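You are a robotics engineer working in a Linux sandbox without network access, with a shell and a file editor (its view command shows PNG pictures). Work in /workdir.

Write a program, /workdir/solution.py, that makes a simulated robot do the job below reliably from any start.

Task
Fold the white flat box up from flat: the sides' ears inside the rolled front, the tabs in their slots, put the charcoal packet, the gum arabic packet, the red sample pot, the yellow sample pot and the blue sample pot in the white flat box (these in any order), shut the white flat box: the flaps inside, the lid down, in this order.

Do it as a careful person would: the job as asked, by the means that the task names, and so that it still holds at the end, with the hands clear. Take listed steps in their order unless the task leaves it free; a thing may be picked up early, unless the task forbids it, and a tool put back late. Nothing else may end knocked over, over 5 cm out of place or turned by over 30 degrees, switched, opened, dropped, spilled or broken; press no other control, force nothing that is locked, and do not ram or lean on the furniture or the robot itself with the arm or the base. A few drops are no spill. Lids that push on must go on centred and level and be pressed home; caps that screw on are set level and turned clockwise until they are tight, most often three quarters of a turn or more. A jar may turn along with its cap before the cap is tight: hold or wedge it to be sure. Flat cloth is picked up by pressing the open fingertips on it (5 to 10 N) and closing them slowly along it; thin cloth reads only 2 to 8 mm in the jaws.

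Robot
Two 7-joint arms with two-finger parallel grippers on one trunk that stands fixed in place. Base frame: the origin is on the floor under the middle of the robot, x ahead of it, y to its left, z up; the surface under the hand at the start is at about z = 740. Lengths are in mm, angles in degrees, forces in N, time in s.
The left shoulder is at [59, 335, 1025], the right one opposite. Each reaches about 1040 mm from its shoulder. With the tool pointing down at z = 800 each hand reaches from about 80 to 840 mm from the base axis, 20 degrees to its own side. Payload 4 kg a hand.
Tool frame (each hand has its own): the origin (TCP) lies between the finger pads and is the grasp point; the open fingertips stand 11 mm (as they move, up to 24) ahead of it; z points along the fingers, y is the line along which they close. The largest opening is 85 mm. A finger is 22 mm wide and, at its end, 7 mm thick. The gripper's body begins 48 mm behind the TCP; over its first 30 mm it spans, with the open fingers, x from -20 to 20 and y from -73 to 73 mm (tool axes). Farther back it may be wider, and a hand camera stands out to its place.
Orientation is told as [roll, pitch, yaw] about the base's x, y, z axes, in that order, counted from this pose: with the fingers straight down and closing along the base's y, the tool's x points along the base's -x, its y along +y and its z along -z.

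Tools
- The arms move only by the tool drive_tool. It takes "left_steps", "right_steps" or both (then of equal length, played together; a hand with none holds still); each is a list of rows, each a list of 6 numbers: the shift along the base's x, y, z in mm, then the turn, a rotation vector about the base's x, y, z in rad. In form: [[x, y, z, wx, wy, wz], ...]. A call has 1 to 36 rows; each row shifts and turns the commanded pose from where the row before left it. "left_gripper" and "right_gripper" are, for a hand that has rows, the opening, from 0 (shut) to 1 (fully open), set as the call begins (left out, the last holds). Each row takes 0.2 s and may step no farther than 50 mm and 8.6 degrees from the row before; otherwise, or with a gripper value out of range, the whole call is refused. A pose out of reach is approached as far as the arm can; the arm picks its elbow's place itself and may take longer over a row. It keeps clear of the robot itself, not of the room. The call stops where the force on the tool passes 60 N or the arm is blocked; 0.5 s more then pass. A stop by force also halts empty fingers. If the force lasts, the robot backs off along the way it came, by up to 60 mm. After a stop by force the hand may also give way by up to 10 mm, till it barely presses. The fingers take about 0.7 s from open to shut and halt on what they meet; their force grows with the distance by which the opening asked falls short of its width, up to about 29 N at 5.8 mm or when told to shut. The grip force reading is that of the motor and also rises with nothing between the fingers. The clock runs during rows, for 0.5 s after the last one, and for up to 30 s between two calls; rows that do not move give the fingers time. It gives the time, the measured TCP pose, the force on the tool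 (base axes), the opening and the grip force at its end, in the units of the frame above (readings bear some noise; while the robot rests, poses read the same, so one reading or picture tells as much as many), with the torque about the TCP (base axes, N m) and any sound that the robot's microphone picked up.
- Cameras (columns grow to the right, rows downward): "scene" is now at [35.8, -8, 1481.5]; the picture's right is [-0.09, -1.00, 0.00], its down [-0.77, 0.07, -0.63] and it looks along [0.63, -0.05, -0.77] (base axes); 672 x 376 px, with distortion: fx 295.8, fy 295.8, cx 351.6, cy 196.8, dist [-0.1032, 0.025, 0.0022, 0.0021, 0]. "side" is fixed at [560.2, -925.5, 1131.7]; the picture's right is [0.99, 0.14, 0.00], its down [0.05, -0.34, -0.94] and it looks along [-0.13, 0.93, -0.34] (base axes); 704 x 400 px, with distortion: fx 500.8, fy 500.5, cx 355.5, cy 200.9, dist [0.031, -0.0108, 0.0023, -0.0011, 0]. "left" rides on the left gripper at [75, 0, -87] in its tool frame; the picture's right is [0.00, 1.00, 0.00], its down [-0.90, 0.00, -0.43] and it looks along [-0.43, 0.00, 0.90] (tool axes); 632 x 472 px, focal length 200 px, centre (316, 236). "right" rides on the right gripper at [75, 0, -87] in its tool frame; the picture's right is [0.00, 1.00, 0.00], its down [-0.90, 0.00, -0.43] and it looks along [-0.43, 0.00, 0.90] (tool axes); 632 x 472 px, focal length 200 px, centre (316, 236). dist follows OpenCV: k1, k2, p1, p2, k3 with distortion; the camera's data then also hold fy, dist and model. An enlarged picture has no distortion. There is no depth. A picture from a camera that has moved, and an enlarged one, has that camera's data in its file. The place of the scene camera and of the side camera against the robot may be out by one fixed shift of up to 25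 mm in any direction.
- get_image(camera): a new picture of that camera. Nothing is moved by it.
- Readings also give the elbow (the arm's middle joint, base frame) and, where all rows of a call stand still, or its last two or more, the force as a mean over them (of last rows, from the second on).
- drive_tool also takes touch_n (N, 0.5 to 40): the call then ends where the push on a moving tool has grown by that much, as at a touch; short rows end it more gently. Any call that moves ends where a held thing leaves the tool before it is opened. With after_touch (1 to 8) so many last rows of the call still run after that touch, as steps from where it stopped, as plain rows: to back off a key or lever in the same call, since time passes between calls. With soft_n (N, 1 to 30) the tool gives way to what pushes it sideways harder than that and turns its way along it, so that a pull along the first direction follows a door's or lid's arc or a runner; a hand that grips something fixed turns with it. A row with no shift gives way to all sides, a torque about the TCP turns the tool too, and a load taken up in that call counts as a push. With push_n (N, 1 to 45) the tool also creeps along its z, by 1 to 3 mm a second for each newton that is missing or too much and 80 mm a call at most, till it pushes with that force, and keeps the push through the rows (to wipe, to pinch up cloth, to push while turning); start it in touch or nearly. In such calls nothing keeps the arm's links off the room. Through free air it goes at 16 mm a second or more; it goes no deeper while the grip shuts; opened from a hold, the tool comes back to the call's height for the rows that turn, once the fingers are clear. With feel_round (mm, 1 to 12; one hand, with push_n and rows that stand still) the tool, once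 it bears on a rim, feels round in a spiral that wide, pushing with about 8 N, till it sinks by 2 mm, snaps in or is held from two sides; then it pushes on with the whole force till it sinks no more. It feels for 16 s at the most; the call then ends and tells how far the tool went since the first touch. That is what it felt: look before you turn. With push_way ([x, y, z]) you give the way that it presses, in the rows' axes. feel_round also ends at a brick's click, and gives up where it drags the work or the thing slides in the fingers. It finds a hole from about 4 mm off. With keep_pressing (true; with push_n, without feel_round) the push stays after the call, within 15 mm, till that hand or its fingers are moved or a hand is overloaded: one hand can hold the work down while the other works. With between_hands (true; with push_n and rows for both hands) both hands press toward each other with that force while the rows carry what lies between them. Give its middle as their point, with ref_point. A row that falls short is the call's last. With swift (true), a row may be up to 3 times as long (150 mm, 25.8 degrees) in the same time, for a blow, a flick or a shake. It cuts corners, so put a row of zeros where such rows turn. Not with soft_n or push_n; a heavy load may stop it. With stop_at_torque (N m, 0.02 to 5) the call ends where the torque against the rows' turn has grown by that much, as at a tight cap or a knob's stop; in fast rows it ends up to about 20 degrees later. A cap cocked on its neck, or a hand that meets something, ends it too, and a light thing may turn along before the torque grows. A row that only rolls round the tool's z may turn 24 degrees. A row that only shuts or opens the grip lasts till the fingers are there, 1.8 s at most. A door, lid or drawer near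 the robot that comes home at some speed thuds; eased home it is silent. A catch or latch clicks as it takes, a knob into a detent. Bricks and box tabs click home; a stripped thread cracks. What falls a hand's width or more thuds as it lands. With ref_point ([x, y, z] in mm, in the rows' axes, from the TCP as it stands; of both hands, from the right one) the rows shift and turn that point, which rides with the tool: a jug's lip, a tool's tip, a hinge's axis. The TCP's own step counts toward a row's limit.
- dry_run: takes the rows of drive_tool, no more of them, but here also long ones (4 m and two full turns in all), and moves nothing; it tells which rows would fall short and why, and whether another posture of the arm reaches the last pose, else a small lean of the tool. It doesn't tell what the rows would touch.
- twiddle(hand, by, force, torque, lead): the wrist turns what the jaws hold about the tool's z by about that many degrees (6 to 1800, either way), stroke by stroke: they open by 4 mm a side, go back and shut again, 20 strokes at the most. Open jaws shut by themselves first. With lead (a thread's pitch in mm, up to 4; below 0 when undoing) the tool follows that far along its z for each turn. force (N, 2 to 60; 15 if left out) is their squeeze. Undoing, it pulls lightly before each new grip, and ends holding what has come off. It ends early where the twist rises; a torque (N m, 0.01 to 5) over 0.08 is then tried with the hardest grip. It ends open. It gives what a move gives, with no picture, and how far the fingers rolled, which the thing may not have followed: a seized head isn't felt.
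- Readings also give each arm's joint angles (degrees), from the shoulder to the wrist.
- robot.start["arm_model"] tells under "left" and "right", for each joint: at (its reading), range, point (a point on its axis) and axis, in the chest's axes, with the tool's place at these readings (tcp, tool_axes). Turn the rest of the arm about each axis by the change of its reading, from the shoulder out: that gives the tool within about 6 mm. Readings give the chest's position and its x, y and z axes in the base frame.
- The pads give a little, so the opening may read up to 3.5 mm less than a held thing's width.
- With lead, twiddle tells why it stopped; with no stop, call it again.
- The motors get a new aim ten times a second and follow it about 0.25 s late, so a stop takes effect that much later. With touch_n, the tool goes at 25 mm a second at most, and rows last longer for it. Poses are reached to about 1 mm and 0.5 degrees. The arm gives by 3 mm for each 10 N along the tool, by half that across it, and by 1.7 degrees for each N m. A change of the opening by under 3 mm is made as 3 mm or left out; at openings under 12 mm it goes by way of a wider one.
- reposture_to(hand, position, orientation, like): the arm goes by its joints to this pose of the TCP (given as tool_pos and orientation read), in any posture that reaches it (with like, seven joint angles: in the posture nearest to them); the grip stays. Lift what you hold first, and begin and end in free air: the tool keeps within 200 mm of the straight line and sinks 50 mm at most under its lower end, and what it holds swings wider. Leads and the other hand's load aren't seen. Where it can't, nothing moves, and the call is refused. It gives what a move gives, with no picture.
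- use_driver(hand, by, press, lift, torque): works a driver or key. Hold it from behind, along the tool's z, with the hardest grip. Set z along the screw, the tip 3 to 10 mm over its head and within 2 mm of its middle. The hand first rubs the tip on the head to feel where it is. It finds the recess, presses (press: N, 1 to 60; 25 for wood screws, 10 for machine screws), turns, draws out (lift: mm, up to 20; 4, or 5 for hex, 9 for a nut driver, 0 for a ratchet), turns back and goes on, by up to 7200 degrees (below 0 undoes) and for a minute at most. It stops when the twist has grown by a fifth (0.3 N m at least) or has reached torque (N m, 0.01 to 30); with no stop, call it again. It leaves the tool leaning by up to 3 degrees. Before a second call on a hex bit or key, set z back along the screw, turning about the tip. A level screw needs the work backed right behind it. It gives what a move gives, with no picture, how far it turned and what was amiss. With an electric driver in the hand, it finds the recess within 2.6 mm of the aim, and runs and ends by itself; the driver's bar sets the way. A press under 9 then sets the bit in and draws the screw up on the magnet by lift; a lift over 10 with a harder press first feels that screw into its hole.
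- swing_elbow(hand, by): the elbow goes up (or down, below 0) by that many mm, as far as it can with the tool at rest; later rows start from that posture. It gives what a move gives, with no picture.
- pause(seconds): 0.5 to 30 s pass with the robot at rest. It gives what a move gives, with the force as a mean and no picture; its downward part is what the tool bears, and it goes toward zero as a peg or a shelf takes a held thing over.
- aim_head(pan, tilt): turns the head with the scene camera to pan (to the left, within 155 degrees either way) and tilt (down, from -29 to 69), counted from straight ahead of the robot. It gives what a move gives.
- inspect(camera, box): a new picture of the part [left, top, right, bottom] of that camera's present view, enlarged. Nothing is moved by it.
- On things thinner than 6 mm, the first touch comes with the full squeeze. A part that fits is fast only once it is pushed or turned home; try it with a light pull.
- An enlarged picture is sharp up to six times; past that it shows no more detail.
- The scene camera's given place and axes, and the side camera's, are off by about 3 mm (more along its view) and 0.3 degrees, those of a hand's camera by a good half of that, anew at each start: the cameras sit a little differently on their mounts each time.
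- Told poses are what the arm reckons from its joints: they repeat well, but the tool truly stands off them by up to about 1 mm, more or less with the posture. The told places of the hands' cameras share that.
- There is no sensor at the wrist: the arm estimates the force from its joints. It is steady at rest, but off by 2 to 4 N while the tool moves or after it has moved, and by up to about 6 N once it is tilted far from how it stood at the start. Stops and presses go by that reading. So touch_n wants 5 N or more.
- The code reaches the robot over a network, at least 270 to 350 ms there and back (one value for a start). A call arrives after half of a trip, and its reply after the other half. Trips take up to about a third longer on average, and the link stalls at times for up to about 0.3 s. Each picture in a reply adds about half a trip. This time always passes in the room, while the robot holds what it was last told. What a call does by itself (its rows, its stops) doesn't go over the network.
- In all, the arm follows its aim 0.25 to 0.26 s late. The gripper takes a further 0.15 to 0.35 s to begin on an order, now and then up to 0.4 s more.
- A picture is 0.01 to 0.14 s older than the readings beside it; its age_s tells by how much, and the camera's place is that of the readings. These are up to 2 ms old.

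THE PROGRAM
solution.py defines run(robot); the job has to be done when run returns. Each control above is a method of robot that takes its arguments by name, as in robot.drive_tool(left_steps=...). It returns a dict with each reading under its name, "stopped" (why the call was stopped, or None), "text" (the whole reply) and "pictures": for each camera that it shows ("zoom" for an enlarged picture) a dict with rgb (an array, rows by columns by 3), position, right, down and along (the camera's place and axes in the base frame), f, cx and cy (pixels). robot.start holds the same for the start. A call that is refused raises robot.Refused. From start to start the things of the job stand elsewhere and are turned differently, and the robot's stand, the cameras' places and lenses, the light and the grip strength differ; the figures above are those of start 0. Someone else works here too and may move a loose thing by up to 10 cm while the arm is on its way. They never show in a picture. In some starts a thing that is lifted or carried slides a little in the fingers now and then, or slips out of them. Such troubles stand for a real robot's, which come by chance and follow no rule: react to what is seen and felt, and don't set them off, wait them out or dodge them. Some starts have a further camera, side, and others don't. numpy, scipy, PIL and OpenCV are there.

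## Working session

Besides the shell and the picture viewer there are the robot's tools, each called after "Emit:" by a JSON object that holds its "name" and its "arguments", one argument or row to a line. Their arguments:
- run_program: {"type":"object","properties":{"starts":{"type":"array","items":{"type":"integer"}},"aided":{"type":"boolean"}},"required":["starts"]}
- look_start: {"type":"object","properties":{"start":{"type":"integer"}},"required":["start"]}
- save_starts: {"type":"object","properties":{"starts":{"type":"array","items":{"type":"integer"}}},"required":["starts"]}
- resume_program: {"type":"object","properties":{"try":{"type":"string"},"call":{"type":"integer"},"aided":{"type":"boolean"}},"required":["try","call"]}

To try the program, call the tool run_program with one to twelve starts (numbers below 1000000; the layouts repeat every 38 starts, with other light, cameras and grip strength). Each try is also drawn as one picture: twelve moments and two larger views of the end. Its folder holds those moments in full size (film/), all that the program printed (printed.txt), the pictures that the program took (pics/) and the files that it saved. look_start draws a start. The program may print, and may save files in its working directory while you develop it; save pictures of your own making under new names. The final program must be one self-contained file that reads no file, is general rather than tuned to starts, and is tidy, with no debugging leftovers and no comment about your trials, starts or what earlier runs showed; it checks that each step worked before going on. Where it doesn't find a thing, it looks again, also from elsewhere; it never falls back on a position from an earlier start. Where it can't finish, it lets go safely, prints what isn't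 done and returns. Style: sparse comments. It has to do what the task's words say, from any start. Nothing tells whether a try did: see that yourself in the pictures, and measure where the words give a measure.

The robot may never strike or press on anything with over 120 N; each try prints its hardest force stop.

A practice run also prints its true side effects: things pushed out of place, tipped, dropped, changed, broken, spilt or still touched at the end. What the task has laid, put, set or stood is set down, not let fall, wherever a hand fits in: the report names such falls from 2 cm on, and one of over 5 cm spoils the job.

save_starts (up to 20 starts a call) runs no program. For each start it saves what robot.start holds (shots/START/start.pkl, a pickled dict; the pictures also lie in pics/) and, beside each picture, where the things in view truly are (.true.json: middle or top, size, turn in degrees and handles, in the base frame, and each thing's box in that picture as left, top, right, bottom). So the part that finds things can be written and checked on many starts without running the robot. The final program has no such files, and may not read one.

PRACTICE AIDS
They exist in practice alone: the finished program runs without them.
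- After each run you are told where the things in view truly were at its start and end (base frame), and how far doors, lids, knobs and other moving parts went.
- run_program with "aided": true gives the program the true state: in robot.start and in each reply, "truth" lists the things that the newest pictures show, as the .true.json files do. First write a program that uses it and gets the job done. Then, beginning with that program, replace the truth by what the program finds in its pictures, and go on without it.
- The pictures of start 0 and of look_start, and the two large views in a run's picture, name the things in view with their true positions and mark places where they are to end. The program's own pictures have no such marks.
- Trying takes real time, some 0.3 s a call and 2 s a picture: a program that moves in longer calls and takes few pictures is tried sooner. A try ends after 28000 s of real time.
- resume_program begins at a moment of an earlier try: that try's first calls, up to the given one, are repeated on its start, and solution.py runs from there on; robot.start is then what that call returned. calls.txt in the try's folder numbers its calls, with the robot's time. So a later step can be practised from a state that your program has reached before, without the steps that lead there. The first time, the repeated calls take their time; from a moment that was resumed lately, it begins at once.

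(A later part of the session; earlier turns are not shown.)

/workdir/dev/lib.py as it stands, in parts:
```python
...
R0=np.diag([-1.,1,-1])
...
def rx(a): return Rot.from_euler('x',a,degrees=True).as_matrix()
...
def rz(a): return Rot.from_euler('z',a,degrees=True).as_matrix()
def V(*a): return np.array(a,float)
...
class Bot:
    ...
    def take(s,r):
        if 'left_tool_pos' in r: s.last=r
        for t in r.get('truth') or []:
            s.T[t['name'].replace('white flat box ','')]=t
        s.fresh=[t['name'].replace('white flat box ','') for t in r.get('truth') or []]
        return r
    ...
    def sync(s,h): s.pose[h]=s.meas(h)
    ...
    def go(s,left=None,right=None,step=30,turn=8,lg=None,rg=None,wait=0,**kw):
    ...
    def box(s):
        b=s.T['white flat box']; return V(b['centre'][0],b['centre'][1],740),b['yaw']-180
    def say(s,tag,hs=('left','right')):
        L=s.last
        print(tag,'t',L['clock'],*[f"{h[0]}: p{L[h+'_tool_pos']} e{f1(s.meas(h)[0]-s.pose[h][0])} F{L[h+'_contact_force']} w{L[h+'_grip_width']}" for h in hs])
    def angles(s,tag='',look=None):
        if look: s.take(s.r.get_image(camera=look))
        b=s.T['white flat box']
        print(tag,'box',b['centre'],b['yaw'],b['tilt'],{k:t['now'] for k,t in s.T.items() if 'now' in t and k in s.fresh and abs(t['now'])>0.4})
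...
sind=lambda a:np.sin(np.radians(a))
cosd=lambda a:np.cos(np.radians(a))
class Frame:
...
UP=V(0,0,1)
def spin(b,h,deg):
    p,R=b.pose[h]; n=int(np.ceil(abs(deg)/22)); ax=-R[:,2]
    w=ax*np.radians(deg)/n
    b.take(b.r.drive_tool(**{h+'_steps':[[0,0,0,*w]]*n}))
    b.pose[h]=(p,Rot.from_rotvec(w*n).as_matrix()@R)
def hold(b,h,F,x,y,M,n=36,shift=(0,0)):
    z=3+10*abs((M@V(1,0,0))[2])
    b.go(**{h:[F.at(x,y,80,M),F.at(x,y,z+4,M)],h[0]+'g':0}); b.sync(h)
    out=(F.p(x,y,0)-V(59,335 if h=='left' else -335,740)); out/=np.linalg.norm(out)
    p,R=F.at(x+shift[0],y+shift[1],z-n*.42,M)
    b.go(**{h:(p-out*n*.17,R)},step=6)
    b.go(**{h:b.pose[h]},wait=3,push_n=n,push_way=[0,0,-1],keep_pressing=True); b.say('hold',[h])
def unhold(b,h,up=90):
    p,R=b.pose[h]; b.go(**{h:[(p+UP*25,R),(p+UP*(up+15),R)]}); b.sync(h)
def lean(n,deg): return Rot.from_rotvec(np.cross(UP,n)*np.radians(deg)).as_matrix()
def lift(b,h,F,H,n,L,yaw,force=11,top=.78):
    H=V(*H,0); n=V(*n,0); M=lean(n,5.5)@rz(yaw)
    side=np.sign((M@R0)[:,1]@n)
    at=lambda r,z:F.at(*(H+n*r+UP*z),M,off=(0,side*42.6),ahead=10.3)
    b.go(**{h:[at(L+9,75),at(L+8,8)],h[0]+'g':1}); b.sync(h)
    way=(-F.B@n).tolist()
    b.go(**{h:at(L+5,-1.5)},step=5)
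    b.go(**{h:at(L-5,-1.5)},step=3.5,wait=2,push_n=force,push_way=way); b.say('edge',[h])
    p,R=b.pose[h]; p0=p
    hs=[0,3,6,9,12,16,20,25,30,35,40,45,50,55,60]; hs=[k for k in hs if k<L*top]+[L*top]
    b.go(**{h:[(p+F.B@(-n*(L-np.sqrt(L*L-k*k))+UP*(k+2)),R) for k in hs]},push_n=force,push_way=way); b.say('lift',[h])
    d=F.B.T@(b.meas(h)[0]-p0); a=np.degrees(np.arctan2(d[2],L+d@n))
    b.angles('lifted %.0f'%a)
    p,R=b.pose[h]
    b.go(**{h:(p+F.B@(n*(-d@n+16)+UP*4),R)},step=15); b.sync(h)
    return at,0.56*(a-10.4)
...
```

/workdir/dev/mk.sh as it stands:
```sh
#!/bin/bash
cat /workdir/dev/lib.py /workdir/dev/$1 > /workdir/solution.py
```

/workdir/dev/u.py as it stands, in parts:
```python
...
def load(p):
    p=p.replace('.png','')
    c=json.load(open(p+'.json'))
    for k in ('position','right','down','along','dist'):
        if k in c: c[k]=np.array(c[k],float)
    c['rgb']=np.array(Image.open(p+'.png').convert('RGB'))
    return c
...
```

View /workdir/m0.png

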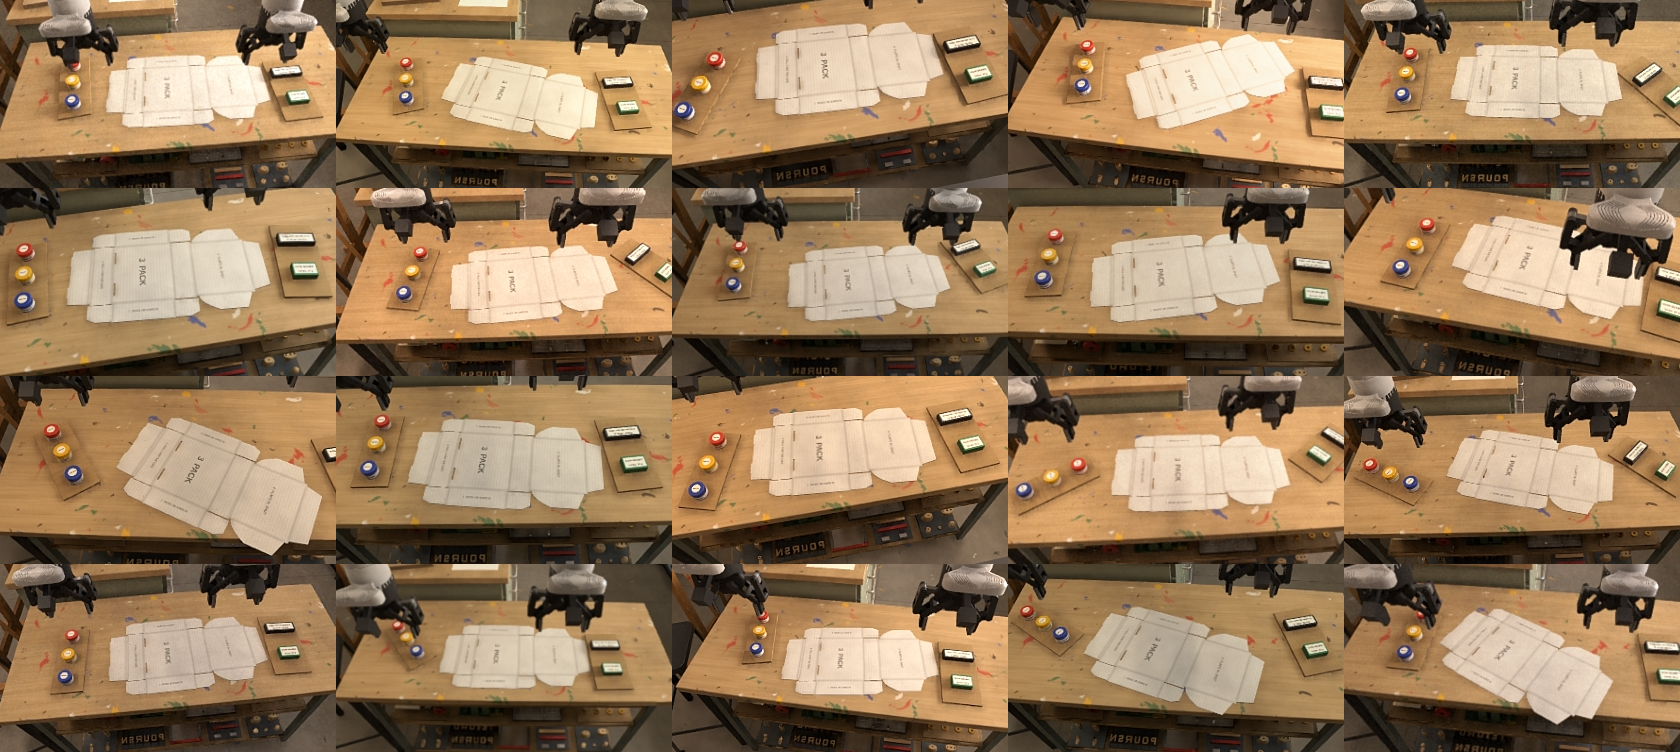

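```bash
cd /workdir && python3 - <<'E'
import pickle,numpy as np
for s in range(38):
    d=pickle.load(open(f'shots/{s}/start.pkl','rb'))
    print(s,np.round(d['left_tool_pos']).astype(int).tolist(),np.round(d['left_joint angles']).astype(int).tolist(),np.round(d['right_tool_pos']).astype(int).tolist(),np.round(d['right_joint angles']).astype(int).tolist(),d['chest position'])
print(d.keys()); print(d['arm_model']['left'])
E
```

```text
0 [516, 169, 983] [-8, 34, -46, 82, 25, 74, 140] [490, -236, 983] [-24, 32, -57, 91, 28, 72, 142] [-0.0, 0.0, 1024.8]
1 [542, 424, 993] [23, 36, 60, 82, -31, 79, -142] [520, -157, 1030] [-3, 31, -41, 75, 20, 81, 144] [-0.1, -0.1, 1024.8]
2 [507, 197, 1017] [-12, 30, -47, 82, 22, 78, 144] [432, -157, 1056] [-6, 19, -44, 87, 13, 79, 142] [-0.1, 0.2, 1024.7]
3 [436, 324, 1083] [124, -41, 76, 92, 40, 98, 134] [537, -84, 1023] [10, 36, -33, 66, 19, 83, 140] [0.1, -0.2, 1024.9]
4 [494, 226, 1001] [-15, 27, -44, 88, 19, 73, 149] [444, -118, 1069] [10, 20, -26, 80, 9, 82, 143] [-0.1, -0.1, 1024.8]
5 [511, 187, 1021] [-8, 29, -42, 80, 20, 78, 146] [509, -192, 1015] [-13, 32, -51, 81, 25, 78, 142] [0.1, -0.0, 1024.8]
6 [511, 185, 1017] [-4, 28, -35, 80, 16, 77, 148] [436, -146, 1070] [-3, 20, -41, 84, 13, 82, 142] [0.1, -0.1, 1024.9]
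7 [501, 211, 1033] [-23, 36, -69, 81, 34, 85, 136] [513, -180, 1003] [-10, 32, -48, 81, 24, 77, 141] [0.2, 0.1, 1025.0]
8 [348, 708, 988] [-38, 26, 23, 85, -10, 71, -118] [530, -122, 998] [4, 34, -35, 74, 19, 77, 141] [0.2, -0.0, 1024.8]
9 [466, 406, 1062] [13, 15, 31, 88, -8, 80, -161] [374, -34, 1064] [41, 17, -3, 83, 1, 80, 136] [0.0, 0.3, 1024.7]
10 [479, 255, 1004] [-9, 20, -26, 92, 9, 70, 161] [495, -226, 1046] [-22, 30, -58, 81, 25, 83, 144] [0.1, -0.0, 1024.9]
11 [460, 289, 1040] [134, -46, 80, 94, 46, 95, 127] [537, -80, 1010] [12, 37, -31, 67, 18, 81, 140] [-0.1, -0.0, 1024.8]
12 [514, 176, 1028] [-5, 29, -39, 78, 18, 79, 146] [516, -173, 1036] [-7, 31, -45, 76, 21, 82, 143] [0.1, -0.1, 1024.8]
13 [485, 245, 1032] [-16, 23, -39, 86, 15, 76, 155] [517, -168, 1011] [-5, 31, -42, 79, 21, 78, 143] [-0.0, 0.1, 1024.8]
14 [508, 270, 988] [-31, 37, -66, 88, 34, 77, 142] [443, -123, 1061] [2, 22, -38, 82, 13, 81, 139] [0.1, -0.1, 1024.8]
15 [504, 204, 1010] [-8, 27, -37, 84, 17, 75, 150] [430, -162, 1073] [-8, 18, -44, 85, 13, 82, 143] [-0.1, -0.1, 1024.6]
16 [462, 286, 1033] [-39, 29, -70, 91, 27, 79, 147] [452, -85, 1066] [18, 22, -21, 76, 8, 83, 141] [-0.1, -0.1, 1024.7]
17 [440, 319, 1078] [-50, 40, -98, 89, 40, 96, 136] [445, -115, 1075] [10, 20, -28, 79, 9, 83, 142] [-0.0, -0.0, 1024.7]
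18 [481, 403, 1015] [37, 32, 76, 92, -31, 80, -138] [536, -94, 998] [9, 36, -32, 70, 19, 79, 140] [-0.1, -0.0, 1024.8]
19 [455, 298, 1034] [-44, 31, -77, 92, 31, 81, 144] [534, -101, 988] [11, 35, -27, 73, 16, 76, 143] [-0.0, 0.1, 1024.7]
20 [473, 267, 1034] [138, -47, 83, 92, 47, 94, 126] [537, -82, 1013] [11, 36, -32, 66, 18, 82, 140] [0.1, 0.2, 1024.7]
21 [549, 303, 989] [-22, 33, -42, 80, 22, 75, 158] [526, -138, 982] [1, 34, -36, 78, 20, 74, 142] [0.1, 0.0, 1024.7]
22 [489, 237, 993] [-13, 25, -37, 90, 16, 70, 153] [498, -218, 994] [-18, 31, -52, 87, 25, 74, 143] [0.1, 0.1, 1025.0]
23 [493, 229, 1019] [-10, 24, -34, 86, 14, 74, 154] [512, -182, 1032] [-10, 31, -48, 78, 23, 81, 143] [-0.1, 0.1, 1024.6]
24 [530, 336, 1005] [29, 28, 47, 85, -21, 76, -160] [510, -189, 985] [-12, 33, -48, 85, 25, 74, 141] [0.0, -0.2, 1024.8]
25 [503, 206, 981] [-12, 30, -43, 88, 21, 71, 146] [488, -238, 1029] [-26, 31, -63, 86, 28, 80, 142] [-0.2, 0.1, 1024.8]
26 [468, 276, 1047] [-36, 28, -69, 88, 27, 82, 146] [526, -141, 1022] [1, 32, -37, 74, 19, 80, 143] [0.0, 0.1, 1024.8]
27 [470, 369, 1078] [42, 23, 71, 86, -22, 86, -151] [531, -117, 1001] [5, 34, -35, 73, 19, 78, 141] [0.0, 0.1, 1024.7]
28 [491, 390, 1038] [34, 26, 65, 88, -24, 81, -148] [375, -34, 1053] [39, 18, -6, 84, 2, 78, 135] [-0.1, -0.0, 1024.8]
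29 [498, 217, 1017] [-9, 25, -36, 85, 15, 75, 152] [434, -150, 1061] [-2, 19, -39, 85, 12, 80, 143] [-0.0, -0.0, 1024.6]
30 [504, 373, 1011] [29, 26, 52, 89, -21, 75, -154] [456, -56, 1002] [20, 27, -22, 81, 10, 73, 137] [0.0, -0.1, 1024.8]
31 [484, 325, 1014] [-41, 31, -66, 90, 29, 78, 152] [532, -112, 1015] [7, 34, -33, 70, 18, 80, 142] [-0.1, -0.0, 1024.8]
32 [492, 230, 1058] [-2, 20, -22, 81, 7, 80, 160] [511, -184, 1032] [-9, 30, -45, 78, 21, 80, 144] [-0.1, 0.0, 1024.6]
33 [486, 246, 990] [-27, 32, -60, 91, 28, 74, 142] [436, -148, 1083] [-3, 19, -41, 82, 12, 84, 142] [-0.0, -0.0, 1024.9]
34 [490, 236, 1020] [-8, 22, -29, 87, 11, 74, 158] [504, -202, 1034] [-14, 30, -50, 80, 22, 80, 144] [0.0, -0.1, 1024.7]
35 [426, 173, 1078] [-6, 16, -39, 86, 10, 82, 147] [513, -178, 996] [-10, 33, -48, 82, 25, 76, 140] [0.0, -0.2, 1024.9]
36 [490, 234, 1017] [-9, 23, -31, 87, 12, 73, 156] [445, -116, 1053] [4, 22, -37, 82, 13, 80, 139] [0.1, 0.1, 1024.7]
37 [513, 362, 1024] [28, 25, 49, 86, -20, 77, -157] [454, -71, 1018] [15, 26, -29, 81, 13, 76, 136] [-0.2, -0.1, 1024.9]
dict_keys(['stopped', 'text', 'clock', 'left_tool_pos', 'left_orientation', 'left_contact_force', 'left_moment', 'left_grip_width', 'left_finger_force', 'left_joint angles', 'left_elbow', 'right_tool_pos', 'right_orientation', 'right_contact_force', 'right_moment', 'right_grip_width', 'right_finger_force', 'right_joint angles', 'right_elbow', 'chest position', 'chest axes', 'head pan, tilt', 'pictures', 'arm_model'])
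{'at': [28.17, 25.42, 49.41, 85.93, -19.54, 77.43, -157.33], 'range': [[-175.0, 175.0], [-126.0, 126.0], [-175.0, 175.0], [2.0, 145.0], [-175.0, 175.0], [-117.0, 117.0], [-175.0, 175.0]], 'point': [[60.0, 330.0, -128.4], [62.5, 334.7, 0.0], [145.1, 297.7, 190.0], [226.6, 249.4, 378.0], [416.4, 322.2, 331.2], [511.9, 362.0, 308.5], [512.5, 361.9, 141.0]], 'axis': [[0.0, 0.0, -1.0], [0.472, 0.8816, 0.0], [0.3784, -0.2026, 0.9032], [-0.2976, 0.8973, 0.3259], [0.9011, 0.3768, -0.2145], [-0.3859, 0.9225, -0.0008], [0.0033, 0.0006, -1.0]], 'slides': [False, False, False, False, False, False, False], 'tcp': [513.0, 362.0, -1.0], 'tool_axes': [[-1.0, -0.0006, -0.0033], [-0.0006, 1.0, 0.0006], [0.0033, 0.0006, -1.0]]}
```

```bash
cd /workdir && python3 - <<'E'
s=open('dev/lib.py').read()
i=s.index('def lift(')
s=s[:i]
s+='''
HOME={'left':[-8,34,-46,82,25,74,140],'right':[-24,32,-57,91,28,72,142]}
def rest(b):
    b.take(b.r.get_image(camera='scene')); b.angles('state')
def fold(b,h,F,H,n,L,yaw,to=133,force=15,r=38,z0=0):
    H=V(*H,0); n=V(*n,0); M=lean(n,5.5)@rz(yaw)
    side=np.sign((M@R0)[:,1]@n)
    at=lambda r,z:F.at(*(H+n*r+UP*z),M,off=(0,side*42.6),ahead=10.3)
    b.go(**{h:[at(L+9,75),at(L+8,8)],h[0]+'g':1}); b.sync(h)
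    way=(-F.B@n).tolist()
    b.go(**{h:at(L+5,-1.5)},step=5)
    b.go(**{h:at(L-7,-1.5)},step=4,wait=2,push_n=force,push_way=way); b.say('edge',[h])
    p,R=b.pose[h]
    hs=np.arange(0,L*.5,2.2)
    b.go(**{h:[(p+F.B@(-n*(L-np.sqrt(L*L-k*k))+UP*(k+2)),R) for k in hs]},push_n=force,push_way=way); b.say('lift',[h])
    b.angles('lifted')
    p,R=b.pose[h]
    b.go(**{h:(p+F.B@n*22,R)},step=12); b.sync(h); b.angles('rest')
    way=[at(L+6,2),at(L-4,2)]+[at(L*cosd(a)-6,L*sind(a)-5) for a in (15,25,35,45)]
    way+=[at(L*cosd(60)-5,L*sind(60)-10),at(L*cosd(75)-3,r)]
    arc=lambda a:at(r*cosd(a)+1.4*sind(a)-3*sind(a),1.4+r*sind(a)-1.4*cosd(a)+2.5*cosd(a))
    way+=[arc(a) for a in np.linspace(90,to,int((to-90)/15)+2)]
    b.go(**{h:way},step=10,wait=1); b.say('fold',[h]); b.angles('fold')
    return at,arc
def release(b,h,at,arc,to,L,r=38):
    b.go(**{h:[arc(a) for a in np.arange(to-20,85,-25)]+[at(12,r+8),at(14,L+25)]},step=20); b.angles('released')
def side(b,h,F,sx,Y,yaw):
    at,arc=fold(b,h,F,(sx*89,Y),(sx,0),51.3,yaw)
    release(b,h,at,arc,133,51.3)
def ear(b,h,F,sx,sy,M,z=8,g0=30):
    A=(M@R0)[:2,:2]*V(11.5,9)
    def at(a,gap=0,z=z):
        d=V(-sx*sind(a),sy*cosd(a)); n=V(sx*cosd(a),sy*sind(a))
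        q=V(sx*90.5,sy*73.2)+np.interp(a,[0,90,180],[42,38,34])*d+(np.abs(n@A).sum()+1.4+gap)*n
        return F.at(*q,z,M)
    b.go(**{h:[at(0,g0,85),at(0,g0)],h[0]+'g':0})
    b.go(**{h:[at(0,15)]+[at(a,max(0,15-a/4)) for a in range(15,91,15)]},step=20); b.say('ear90',[h]); b.angles('ear')
    b.go(**{h:[at(a) for a in range(105,166,15)]},step=20); b.say('ear165',[h]); b.angles('ear')
    b.go(**{h:at(178,-5)},step=6,wait=1); b.say('ear',[h]); b.angles('ear pressed')
    b.go(**{h:[at(a,2) for a in (160,135,110,85)]+[at(75,8),at(75,8,85)]},step=25); b.angles('released')
'''
open('dev/lib.py','w').write(s)
E
cat > dev/e12.py <<'E'
import time
def run(robot):
    t0=time.time(); print('wall',t0%10000)
    b=Bot(robot)
    F=Frame(*b.box())
    HL=rx(-30)@rz(90); HR=rx(30)@rz(-270)
    b.go(left=F.at(0,48,120,HL),right=F.at(-110,-100,120,rz(-90)),lg=0,rg=1)
    spin(b,'right',-180)
    hold(b,'left',F,0,48,HL)
    side(b,'right',F,-1,-25,90)
    F=Frame(*b.box())
    side(b,'right',F,1,-25,90)
    unhold(b,'left')
    b.go(left=F.at(0,170,150,rz(90)),right=F.at(0,-170,150,rz(90)))
    spin(b,'left',180)
    rest(b)
    print('wall',time.time()%10000,time.time()-t0)
E
dev/mk.sh e12.py
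```

```text
(no output)
```

Emit:
{"name": "run_program", "arguments": {
  "starts": [2,15],
  "aided": true
}}

```text
start 2: the program ran to its end; ended at 54 s after 23 calls; force stops 0; side effects: none; picture: runs/015_start2/film.png
truly, at the start (base frame, mm): white flat box middle [531.0, -18.0, 741.0], turned 177.0 degrees; charcoal packet middle [529.0, -405.0, 757.0], turned -85.0 degrees; white flat box inside top [530.0, -19.0, 743.0], turned 177.0 degrees; gum arabic packet middle [424.0, -414.0, 758.0], turned -85.0 degrees; sample pot middle [581.0, 272.0, 763.0], turned -117.0 degrees; sample pot middle [509.0, 308.0, 763.0], turned -117.0 degrees; sample pot middle [438.0, 344.0, 763.0], turned -117.0 degrees; white flat box inner wall middle [538.0, 142.0, 741.0], turned to -0.0 degrees (shut 90.0, open 0.0); white flat box wall top middle [536.0, 113.0, 741.0], turned to -0.0 degrees (shut 90.0, open 0.0); jar board middle [509.0, 308.0, 744.0], turned -117.0 degrees; white flat box front wall middle [535.0, 84.0, 741.0], turned to -0.0 degrees (shut 90.0, open 0.0); white flat box right front ear middle [421.0, 90.0, 741.0], turned to -0.0 degrees (shut 90.0, open 0.0); white flat box right back ear middle [412.0, -114.0, 741.0], turned to 0.0 degrees (shut 90.0, open 0.0); white flat box right lid wing middle [418.0, -215.0, 741.0], turned to 0.0 degrees (shut 90.0, open 0.0); white flat box back wall middle [526.0, -120.0, 741.0], turned to -0.0 degrees (shut 90.0, open 0.0); white flat box left front ear middle [649.0, 80.0, 741.0], turned to -0.0 degrees (shut 90.0, open 0.0)
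truly, at the end (base frame, mm): white flat box middle [532.0, -17.0, 742.0], turned 177.0 degrees; charcoal packet middle [529.0, -405.0, 757.0], turned -85.0 degrees; white flat box inside top [532.0, -19.0, 743.0], turned 177.0 degrees; gum arabic packet middle [424.0, -414.0, 758.0], turned -85.0 degrees; sample pot middle [581.0, 272.0, 763.0], turned -117.0 degrees; sample pot middle [509.0, 308.0, 763.0], turned -117.0 degrees; sample pot middle [438.0, 344.0, 763.0], turned -117.0 degrees; white flat box inner wall middle [540.0, 142.0, 742.0], turned to -0.0 degrees (shut 90.0, open 0.0); white flat box lid middle [522.0, -217.0, 741.0], turned to 0.0 degrees (shut 90.0, open 0.0); white flat box wall top middle [538.0, 114.0, 742.0], turned to -0.0 degrees (shut 90.0, open 0.0); white flat box front wall middle [537.0, 85.0, 742.0], turned to 0.1 degrees (shut 90.0, open 0.0); white flat box back wall middle [527.0, -120.0, 742.0], turned to -0.0 degrees (shut 90.0, open 0.0); white flat box left back ear middle [627.0, -124.0, 764.0], turned to 0.0 degrees (shut 90.0, open 0.0); white flat box left front ear middle [637.0, 80.0, 764.0], turned to 0.0 degrees (shut 90.0, open 0.0); white flat box left lid wing middle [626.0, -225.0, 742.0], turned to 0.0 degrees (shut 90.0, open 0.0); white flat box right lid wing middle [418.0, -215.0, 742.0], turned to 0.0 degrees (shut 90.0, open 0.0)
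truly, parts that move: white flat box inner wall turns from 90 (shut) to 0 (open) degrees: -0 at the start, -0 to -0 on the way, -0 at the end; white flat box wall top turns from 90 (shut) to 0 (open) degrees: -0 at the start, -0 to -0 on the way, -0 at the end; white flat box front wall turns from 90 (shut) to 0 (open) degrees: -0 at the start, -0 to 0.1 on the way, 0.1 at the end; white flat box right front ear turns from 90 (shut) to 0 (open) degrees: -0 at the start, -0 to 0.1 on the way, 0 at the end; white flat box right back ear turns from 90 (shut) to 0 (open) degrees: 0 at the start, 0 to 0 on the way, 0 at the end; white flat box right lid wing turns from 90 (shut) to 0 (open) degrees: 0 at the start, 0 to 0 on the way, 0 at the end; white flat box back wall turns from 90 (shut) to 0 (open) degrees: -0 at the start, -0 to -0 on the way, -0 at the end; white flat box left front ear turns from 90 (shut) to 0 (open) degrees: -0 at the start, -0 to -0 on the way, 0 at the end
wall 8035.228813648224
hold t 11.5 l: p[532.8, 42.6, 767.9] e[0.0, 0.0, 0.0] F[-2.6, 0.4, 36.4] w0.0
edge t 16.9 r: p[435.5, -37.8, 754.7] e[0.0, 0.0, 0.0] F[-13.4, -1.8, 5.0] w85.5
lift t 20.3 r: p[444.9, -39.3, 778.2] e[0.0, 0.0, 0.0] F[-12.7, -4.9, 1.9] w85.5
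lifted box [537.0, -17.0, 741.0] 179.0 0 {'right side': 27.8}
rest box [537.0, -17.0, 741.0] 179.0 0 {'right side': 7.9}
fold t 26.0 r: p[509.3, -42.4, 783.1] e[0.1, -0.5, 0.3] F[0.2, -0.2, -0.3] w85.2
fold box [537.0, -17.0, 741.0] 179.0 0 {'right side': 7.9}
released box [537.0, -17.0, 741.0] 179.0 0 {'right side': 7.9}
edge t 34.7 r: p[630.5, -46.6, 754.9] e[0.0, 0.0, 0.0] F[13.0, -1.1, -0.2] w85.5
lift t 38.0 r: p[621.6, -47.6, 780.4] e[0.0, 0.0, 0.0] F[10.3, -2.5, 0.4] w85.5
lifted box [532.0, -18.0, 741.0] 177.0 0 {'right side': 7.9, 'left side': 30.2}
rest box [532.0, -18.0, 741.0] 177.0 0 {'right side': 7.9, 'left side': 9.3}
fold t 43.7 r: p[558.9, -42.0, 785.8] e[1.8, 0.4, 3.0] F[3.6, -0.2, 2.9] w85.2
fold box [532.0, -18.0, 741.0] 177.0 0 {'right side': 7.9, 'left side': 124.0}
released box [532.0, -18.0, 741.0] 177.0 0 {'right side': 7.9, 'left side': 63.3}
state box [532.0, -17.0, 742.0] 177.0 0 {}
wall 8140.432753801346 105.20394253730774

start 15: the program ran to its end; ended at 54 s after 23 calls; force stops 0; side effects: none; picture: runs/015_start15/film.png
truly, at the start (base frame, mm): white flat box middle [550.0, -16.0, 741.0], turned -179.0 degrees; charcoal packet middle [603.0, -403.0, 757.0], turned -92.0 degrees; white flat box inside top [550.0, -18.0, 743.0], turned -179.0 degrees; gum arabic packet middle [498.0, -399.0, 758.0], turned -92.0 degrees; sample pot middle [634.0, 295.0, 763.0], turned -90.0 degrees; sample pot middle [554.0, 295.0, 763.0], turned -90.0 degrees; sample pot middle [474.0, 294.0, 763.0], turned -90.0 degrees; white flat box inner wall middle [547.0, 144.0, 741.0], turned to -0.0 degrees (shut 90.0, open 0.0); jar board middle [554.0, 295.0, 744.0], turned -90.0 degrees; white flat box wall top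 middle [547.0, 115.0, 741.0], turned to -0.0 degrees (shut 90.0, open 0.0); white flat box front wall middle [548.0, 86.0, 741.0], turned to -0.0 degrees (shut 90.0, open 0.0); white flat box right front ear middle [433.0, 85.0, 741.0], turned to -0.0 degrees (shut 90.0, open 0.0); white flat box left front ear middle [662.0, 89.0, 741.0], turned to -0.0 degrees (shut 90.0, open 0.0); white flat box right back ear middle [437.0, -120.0, 741.0], turned to 0.0 degrees (shut 90.0, open 0.0); white flat box right lid wing middle [449.0, -220.0, 741.0], turned to 0.0 degrees (shut 90.0, open 0.0); white flat box right side middle [435.0, -18.0, 741.0], turned to 0.0 degrees (shut 90.0, open 0.0)
truly, at the end (base frame, mm): white flat box middle [548.0, -16.0, 742.0], turned 180.0 degrees; charcoal packet middle [603.0, -403.0, 757.0], turned -92.0 degrees; white flat box inside top [548.0, -17.0, 743.0], turned 180.0 degrees; gum arabic packet middle [498.0, -399.0, 758.0], turned -92.0 degrees; sample pot middle [634.0, 295.0, 763.0], turned -90.0 degrees; sample pot middle [554.0, 295.0, 763.0], turned -90.0 degrees; sample pot middle [474.0, 294.0, 763.0], turned -90.0 degrees; white flat box inner wall middle [548.0, 144.0, 742.0], turned to -0.0 degrees (shut 90.0, open 0.0); white flat box lid middle [548.0, -215.0, 741.0], turned to 0.0 degrees (shut 90.0, open 0.0); white flat box wall top middle [548.0, 115.0, 742.0], turned to -0.0 degrees (shut 90.0, open 0.0); white flat box back wall middle [548.0, -118.0, 742.0], turned to -0.0 degrees (shut 90.0, open 0.0); white flat box front wall middle [548.0, 86.0, 742.0], turned to 0.1 degrees (shut 90.0, open 0.0); white flat box left back ear middle [649.0, -118.0, 764.0], turned to 0.0 degrees (shut 90.0, open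 0.0); white flat box right front ear middle [449.0, 87.0, 765.0], turned to 0.1 degrees (shut 90.0, open 0.0); white flat box left front ear middle [649.0, 87.0, 764.0], turned to 0.0 degrees (shut 90.0, open 0.0); white flat box left lid wing middle [652.0, -218.0, 742.0], turned to 0.0 degrees (shut 90.0, open 0.0)
truly, parts that move: white flat box inner wall turns from 90 (shut) to 0 (open) degrees: -0 at the start, -0 to -0 on the way, -0 at the end; white flat box wall top turns from 90 (shut) to 0 (open) degrees: -0 at the start, -0 to -0 on the way, -0 at the end; white flat box front wall turns from 90 (shut) to 0 (open) degrees: -0 at the start, -0 to 0.1 on the way, 0.1 at the end; white flat box right front ear turns from 90 (shut) to 0 (open) degrees: -0 at the start, -0 to 0.1 on the way, 0.1 at the end; white flat box left front ear turns from 90 (shut) to 0 (open) degrees: -0 at the start, -0 to -0 on the way, 0 at the end; white flat box right back ear turns from 90 (shut) to 0 (open) degrees: 0 at the start, 0 to 0 on the way, 0 at the end; white flat box right lid wing turns from 90 (shut) to 0 (open) degrees: 0 at the start, 0 to 0 on the way, 0 at the end; white flat box right side turns from 90 (shut) to 0 (open) degrees: 0 at the start, 0 to 128.5 on the way, 65.5 at the end
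wall 8035.655169725418
hold t 11.6 l: p[547.5, 45.0, 768.3] e[0.0, 0.0, 0.0] F[-2.2, 0.7, 36.2] w0.0
edge t 17.1 r: p[454.9, -42.0, 754.2] e[0.0, 0.0, 0.0] F[-14.3, -3.0, 7.2] w85.8
lift t 20.4 r: p[462.7, -42.8, 777.5] e[0.0, 0.0, 0.0] F[-10.4, -5.3, 1.4] w85.8
lifted box [554.0, -15.0, 741.0] -178.0 0 {'right side': 26.9}
rest box [554.0, -15.0, 741.0] -178.0 0 {'right side': 7.1}
fold t 26.2 r: p[529.3, -40.6, 784.1] e[-0.6, 0.8, 1.3] F[-2.7, -2.2, 5.4] w85.0
fold box [554.0, -15.0, 741.0] -178.0 0 {'right side': 128.5}
released box [554.0, -15.0, 741.0] -178.0 0 {'right side': 65.7}
edge t 34.3 r: p[647.0, -41.3, 755.0] e[0.0, 0.0, 0.0] F[13.8, -2.3, 2.4] w85.8
lift t 37.5 r: p[637.7, -41.9, 781.8] e[0.0, 0.0, 0.0] F[10.7, -4.0, 0.8] w85.8
lifted box [549.0, -16.0, 741.0] 180.0 0 {'right side': 65.6, 'left side': 33.0}
rest box [549.0, -16.0, 741.0] 180.0 0 {'right side': 65.6, 'left side': 10.9}
fold t 43.4 r: p[576.9, -39.4, 785.6] e[1.5, -0.1, 2.8] F[4.0, -1.6, 5.1] w85.0
fold box [549.0, -16.0, 741.0] 180.0 0 {'right side': 65.5, 'left side': 123.3}
released box [549.0, -16.0, 741.0] 180.0 0 {'right side': 65.5, 'left side': 62.4}
state box [548.0, -16.0, 742.0] 180.0 0 {}
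wall 8137.447120666504 101.79195284843445
```

```bash
cd /workdir && cat runs/015_start15/calls.txt | cut -c1-150 | tail -8; cat > dev/e13.py <<'E'
def run(robot):
    b=Bot(robot); rest(b)
    F=Frame(*b.box())
    print(b.last['left_joint angles'],b.last['right_joint angles'])
    HR=rx(30)@rz(90)
    b.go(right=F.at(0,-15,120,HR),rg=0)
    hold(b,'right',F,0,-15,HR)
    ear(b,'left',F,-1,1,rz(-90))
    ear(b,'left',F,1,1,rz(-90))
    unhold(b,'right')
    b.go(left=F.at(0,230,150,rz(-90)),right=F.at(0,-170,150,rz(90)))
    rest(b)
    b.take(robot.get_image(camera='left'))
E
dev/mk.sh e13.py
```

```text
16 37.5 s drive_tool
17 38.9 s drive_tool
18 43.4 s drive_tool
19 46.0 s drive_tool
20 47.7 s drive_tool
21 49.9 s drive_tool
22 53.4 s drive_tool
23 53.7 s get_image
```

Emit:
{"name": "resume_program", "arguments": {
  "try": "runs/015_start15",
  "call": 22,
  "aided": true
}}

```text
start 15: the program ran to its end; ended at 90 s after 19 calls; force stops 1, the hardest at 60 N; side effects: set board right was pushed out of place; picture: runs/016_start15/film.png
truly, at the start (base frame, mm): white flat box middle [550.0, -16.0, 741.0], turned -179.0 degrees; charcoal packet middle [603.0, -403.0, 757.0], turned -92.0 degrees; white flat box inside top [550.0, -18.0, 743.0], turned -179.0 degrees; gum arabic packet middle [498.0, -399.0, 758.0], turned -92.0 degrees; sample pot middle [634.0, 295.0, 763.0], turned -90.0 degrees; sample pot middle [554.0, 295.0, 763.0], turned -90.0 degrees; sample pot middle [474.0, 294.0, 763.0], turned -90.0 degrees; white flat box inner wall middle [547.0, 144.0, 741.0], turned to -0.0 degrees (shut 90.0, open 0.0); jar board middle [554.0, 295.0, 744.0], turned -90.0 degrees; white flat box wall top middle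 [547.0, 115.0, 741.0], turned to -0.0 degrees (shut 90.0, open 0.0); white flat box front wall middle [548.0, 86.0, 741.0], turned to -0.0 degrees (shut 90.0, open 0.0); white flat box right front ear middle [433.0, 85.0, 741.0], turned to -0.0 degrees (shut 90.0, open 0.0); white flat box left front ear middle [662.0, 89.0, 741.0], turned to -0.0 degrees (shut 90.0, open 0.0); white flat box right back ear middle [437.0, -120.0, 741.0], turned to 0.0 degrees (shut 90.0, open 0.0); white flat box right lid wing middle [449.0, -220.0, 741.0], turned to 0.0 degrees (shut 90.0, open 0.0); white flat box right side middle [435.0, -18.0, 741.0], turned to 0.0 degrees (shut 90.0, open 0.0)
truly, at the end (base frame, mm): white flat box middle [497.0, -80.0, 742.0], turned -156.0 degrees; charcoal packet middle [609.0, -461.0, 757.0], turned -88.0 degrees; white flat box inside top [498.0, -82.0, 743.0], turned -156.0 degrees; gum arabic packet middle [505.0, -464.0, 758.0], turned -89.0 degrees; sample pot middle [634.0, 295.0, 763.0], turned -90.0 degrees; sample pot middle [554.0, 295.0, 763.0], turned -90.0 degrees; sample pot middle [474.0, 294.0, 763.0], turned -90.0 degrees; white flat box back wall middle [538.0, -174.0, 741.0], turned to -0.0 degrees (shut 90.0, open 0.0); jar board middle [554.0, 295.0, 744.0], turned -90.0 degrees; white flat box lid middle [578.0, -262.0, 742.0], turned to 0.0 degrees (shut 90.0, open 0.0); white flat box right back ear middle [440.0, -217.0, 759.0], turned to -0.1 degrees (shut 90.0, open 0.0); white flat box left back ear middle [641.0, -128.0, 751.0], turned to 0.8 degrees (shut 90.0, open 0.0); white flat box left lid wing middle [674.0, -223.0, 742.0], turned to 0.2 degrees (shut 90.0, open 0.0); white flat box right lid wing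 middle [484.0, -307.0, 742.0], turned to 0.1 degrees (shut 90.0, open 0.0); white flat box right side middle [399.0, -124.0, 759.0], turned to 43.4 degrees (shut 90.0, open 0.0); white flat box left front ear middle [559.0, 59.0, 750.0], turned to -0.8 degrees (shut 90.0, open 0.0)
truly, parts that move: white flat box inner wall turns from 90 (shut) to 0 (open) degrees: -0 at the start, -0.1 to -0 on the way, -0.1 at the end; white flat box wall top turns from 90 (shut) to 0 (open) degrees: -0 at the start, -0 to 1.3 on the way, 0 at the end; white flat box front wall turns from 90 (shut) to 0 (open) degrees: -0 at the start, -0 to 0.7 on the way, 0 at the end; white flat box right front ear turns from 90 (shut) to 0 (open) degrees: -0 at the start, -0 to 172 on the way, 94.2 at the end; white flat box left front ear turns from 90 (shut) to 0 (open) degrees: -0 at the start, -1.8 to 0.1 on the way, -0.8 at the end; white flat box right back ear turns from 90 (shut) to 0 (open) degrees: 0 at the start, -0.1 to 0 on the way, -0.1 at the end; white flat box right lid wing turns from 90 (shut) to 0 (open) degrees: 0 at the start, 0 to 0.1 on the way, 0.1 at the end; white flat box right side turns from 90 (shut) to 0 (open) degrees: 0 at the start, 0 to 128.5 on the way, 43.4 at the end
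state box [548.0, -16.0, 742.0] 180.0 0 {}
[54.6, 49.0, 67.9, 84.3, -45.6, 77.3, -76.2] [51.7, 51.2, 71.4, 84.0, -48.8, 79.7, -66.2]
hold t 61.8 r: p[546.4, -44.6, 768.2] e[0.0, 0.0, 0.0] F[-6.3, -2.3, 36.6] w0.0
ear90 t 67.4 l: p[496.0, 72.2, 774.8] e[0.5, 2.1, 3.0] F[-1.0, 4.8, 7.6] w0.0
ear box [558.0, -22.0, 741.0] 176.0 0 {'wall top': 1.3, 'right front ear': 80.1, 'right side': 92.0, 'left side': 62.3}
ear165 t 69.8 l: p[479.4, 27.3, 772.1] e[0.3, 0.2, 0.3] F[1.5, 0.4, 2.2] w0.0
ear box [558.0, -26.0, 741.0] 177.0 0 {'wall top': 1.1, 'right front ear': 172.0, 'right side': 53.4, 'left side': 62.3}
ear t 71.4 l: p[467.1, 24.4, 773.8] e[2.6, 1.1, 2.0] F[5.4, 2.0, 4.4] w0.0
ear pressed box [557.0, -25.0, 741.0] 177.0 0 {'wall top': 1.1, 'right front ear': 172.0, 'right side': 17.6, 'left side': 62.3}
released box [557.0, -25.0, 741.0] 177.0 0 {'wall top': 1.1, 'right front ear': 95.6, 'right side': 41.6, 'left side': 62.3}
ear90 t 79.6 l: p[601.5, 79.2, 764.7] e[1.0, 9.1, -7.1] F[15.4, 13.8, 0.9] w0.0
ear box [509.0, -73.0, 741.0] -157.0 0 {'front wall': 0.7, 'right front ear': 94.5, 'right side': 43.0, 'left side': 2.0}
ear165 t 81.4 l: p[613.0, 45.5, 764.2] e[0.0, 0.0, 0.0] F[3.6, 27.8, 5.8] w0.0
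ear box [504.0, -81.0, 741.0] -160.0 0 {'left back ear': 0.7, 'right front ear': 94.4, 'right side': 43.2, 'left side': 0.9}
   stopped: stopped in row 2 (right hand): the force on the tool passed its limit at 60 N (the reading
ear t 82.6 l: p[615.0, 42.6, 764.3] e[0.0, 0.0, 0.0] F[-1.6, -3.7, 3.4] w0.0
ear pressed box [500.0, -85.0, 741.0] -163.0 0 {'left back ear': 0.8, 'right front ear': 94.3, 'right side': 43.4, 'left side': 4.0}
released box [497.0, -80.0, 741.0] -156.0 0 {'left back ear': 0.8, 'right front ear': 94.2, 'left front ear': -0.8, 'right side': 43.4, 'left side': 21.2}
state box [497.0, -80.0, 742.0] -156.0 0 {'left back ear': 0.8, 'left front ear': -0.8, 'right side': 43.4}
```

View /workdir/runs/016_start15/film.png

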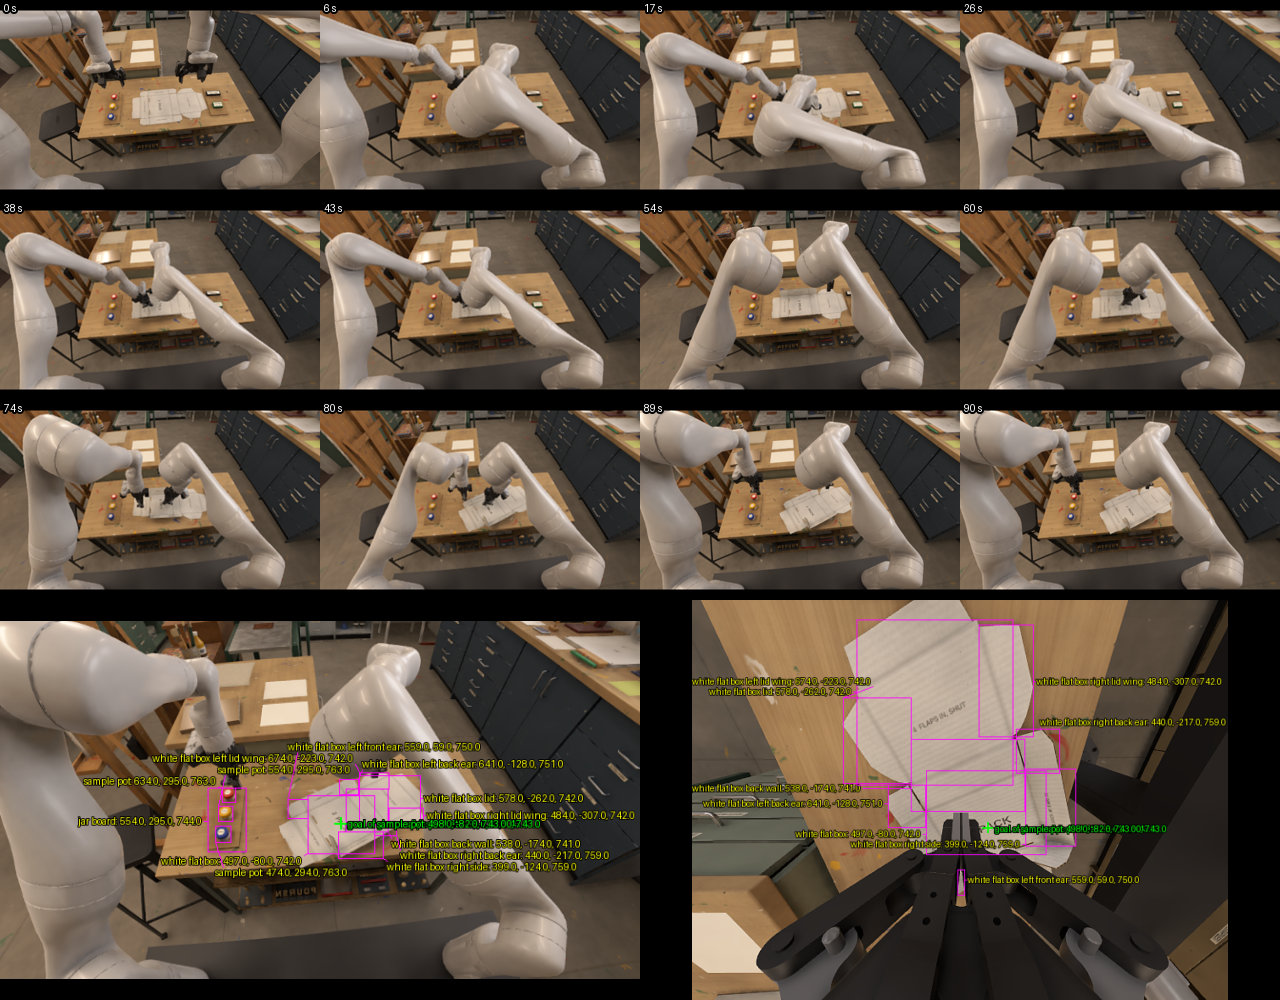

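```bash
cd /workdir && ls runs/016_start15/film; cat runs/016_start15/calls.txt | tail -22
```

```text
00_0s.png
01_6s.png
02_17s.png
03_26s.png
04_38s.png
05_43s.png
06_54s.png
07_60s.png
08_74s.png
09_80s.png
10_89s.png
11_90s.png
20 47.7 s drive_tool
21 49.9 s drive_tool
22 53.4 s drive_tool
23 53.7 s get_image
24 55.8 s drive_tool
25 58.4 s drive_tool
26 60.1 s drive_tool
27 61.8 s drive_tool
28 64.4 s drive_tool
29 67.4 s drive_tool
30 69.8 s drive_tool
31 71.4 s drive_tool
32 74.2 s drive_tool
33 77.1 s drive_tool
34 79.6 s drive_tool
35 81.4 s drive_tool
36 82.6 s drive_tool
37 85.2 s drive_tool
38 86.9 s drive_tool
39 88.9 s drive_tool
40 89.3 s get_image
41 89.8 s get_image
```

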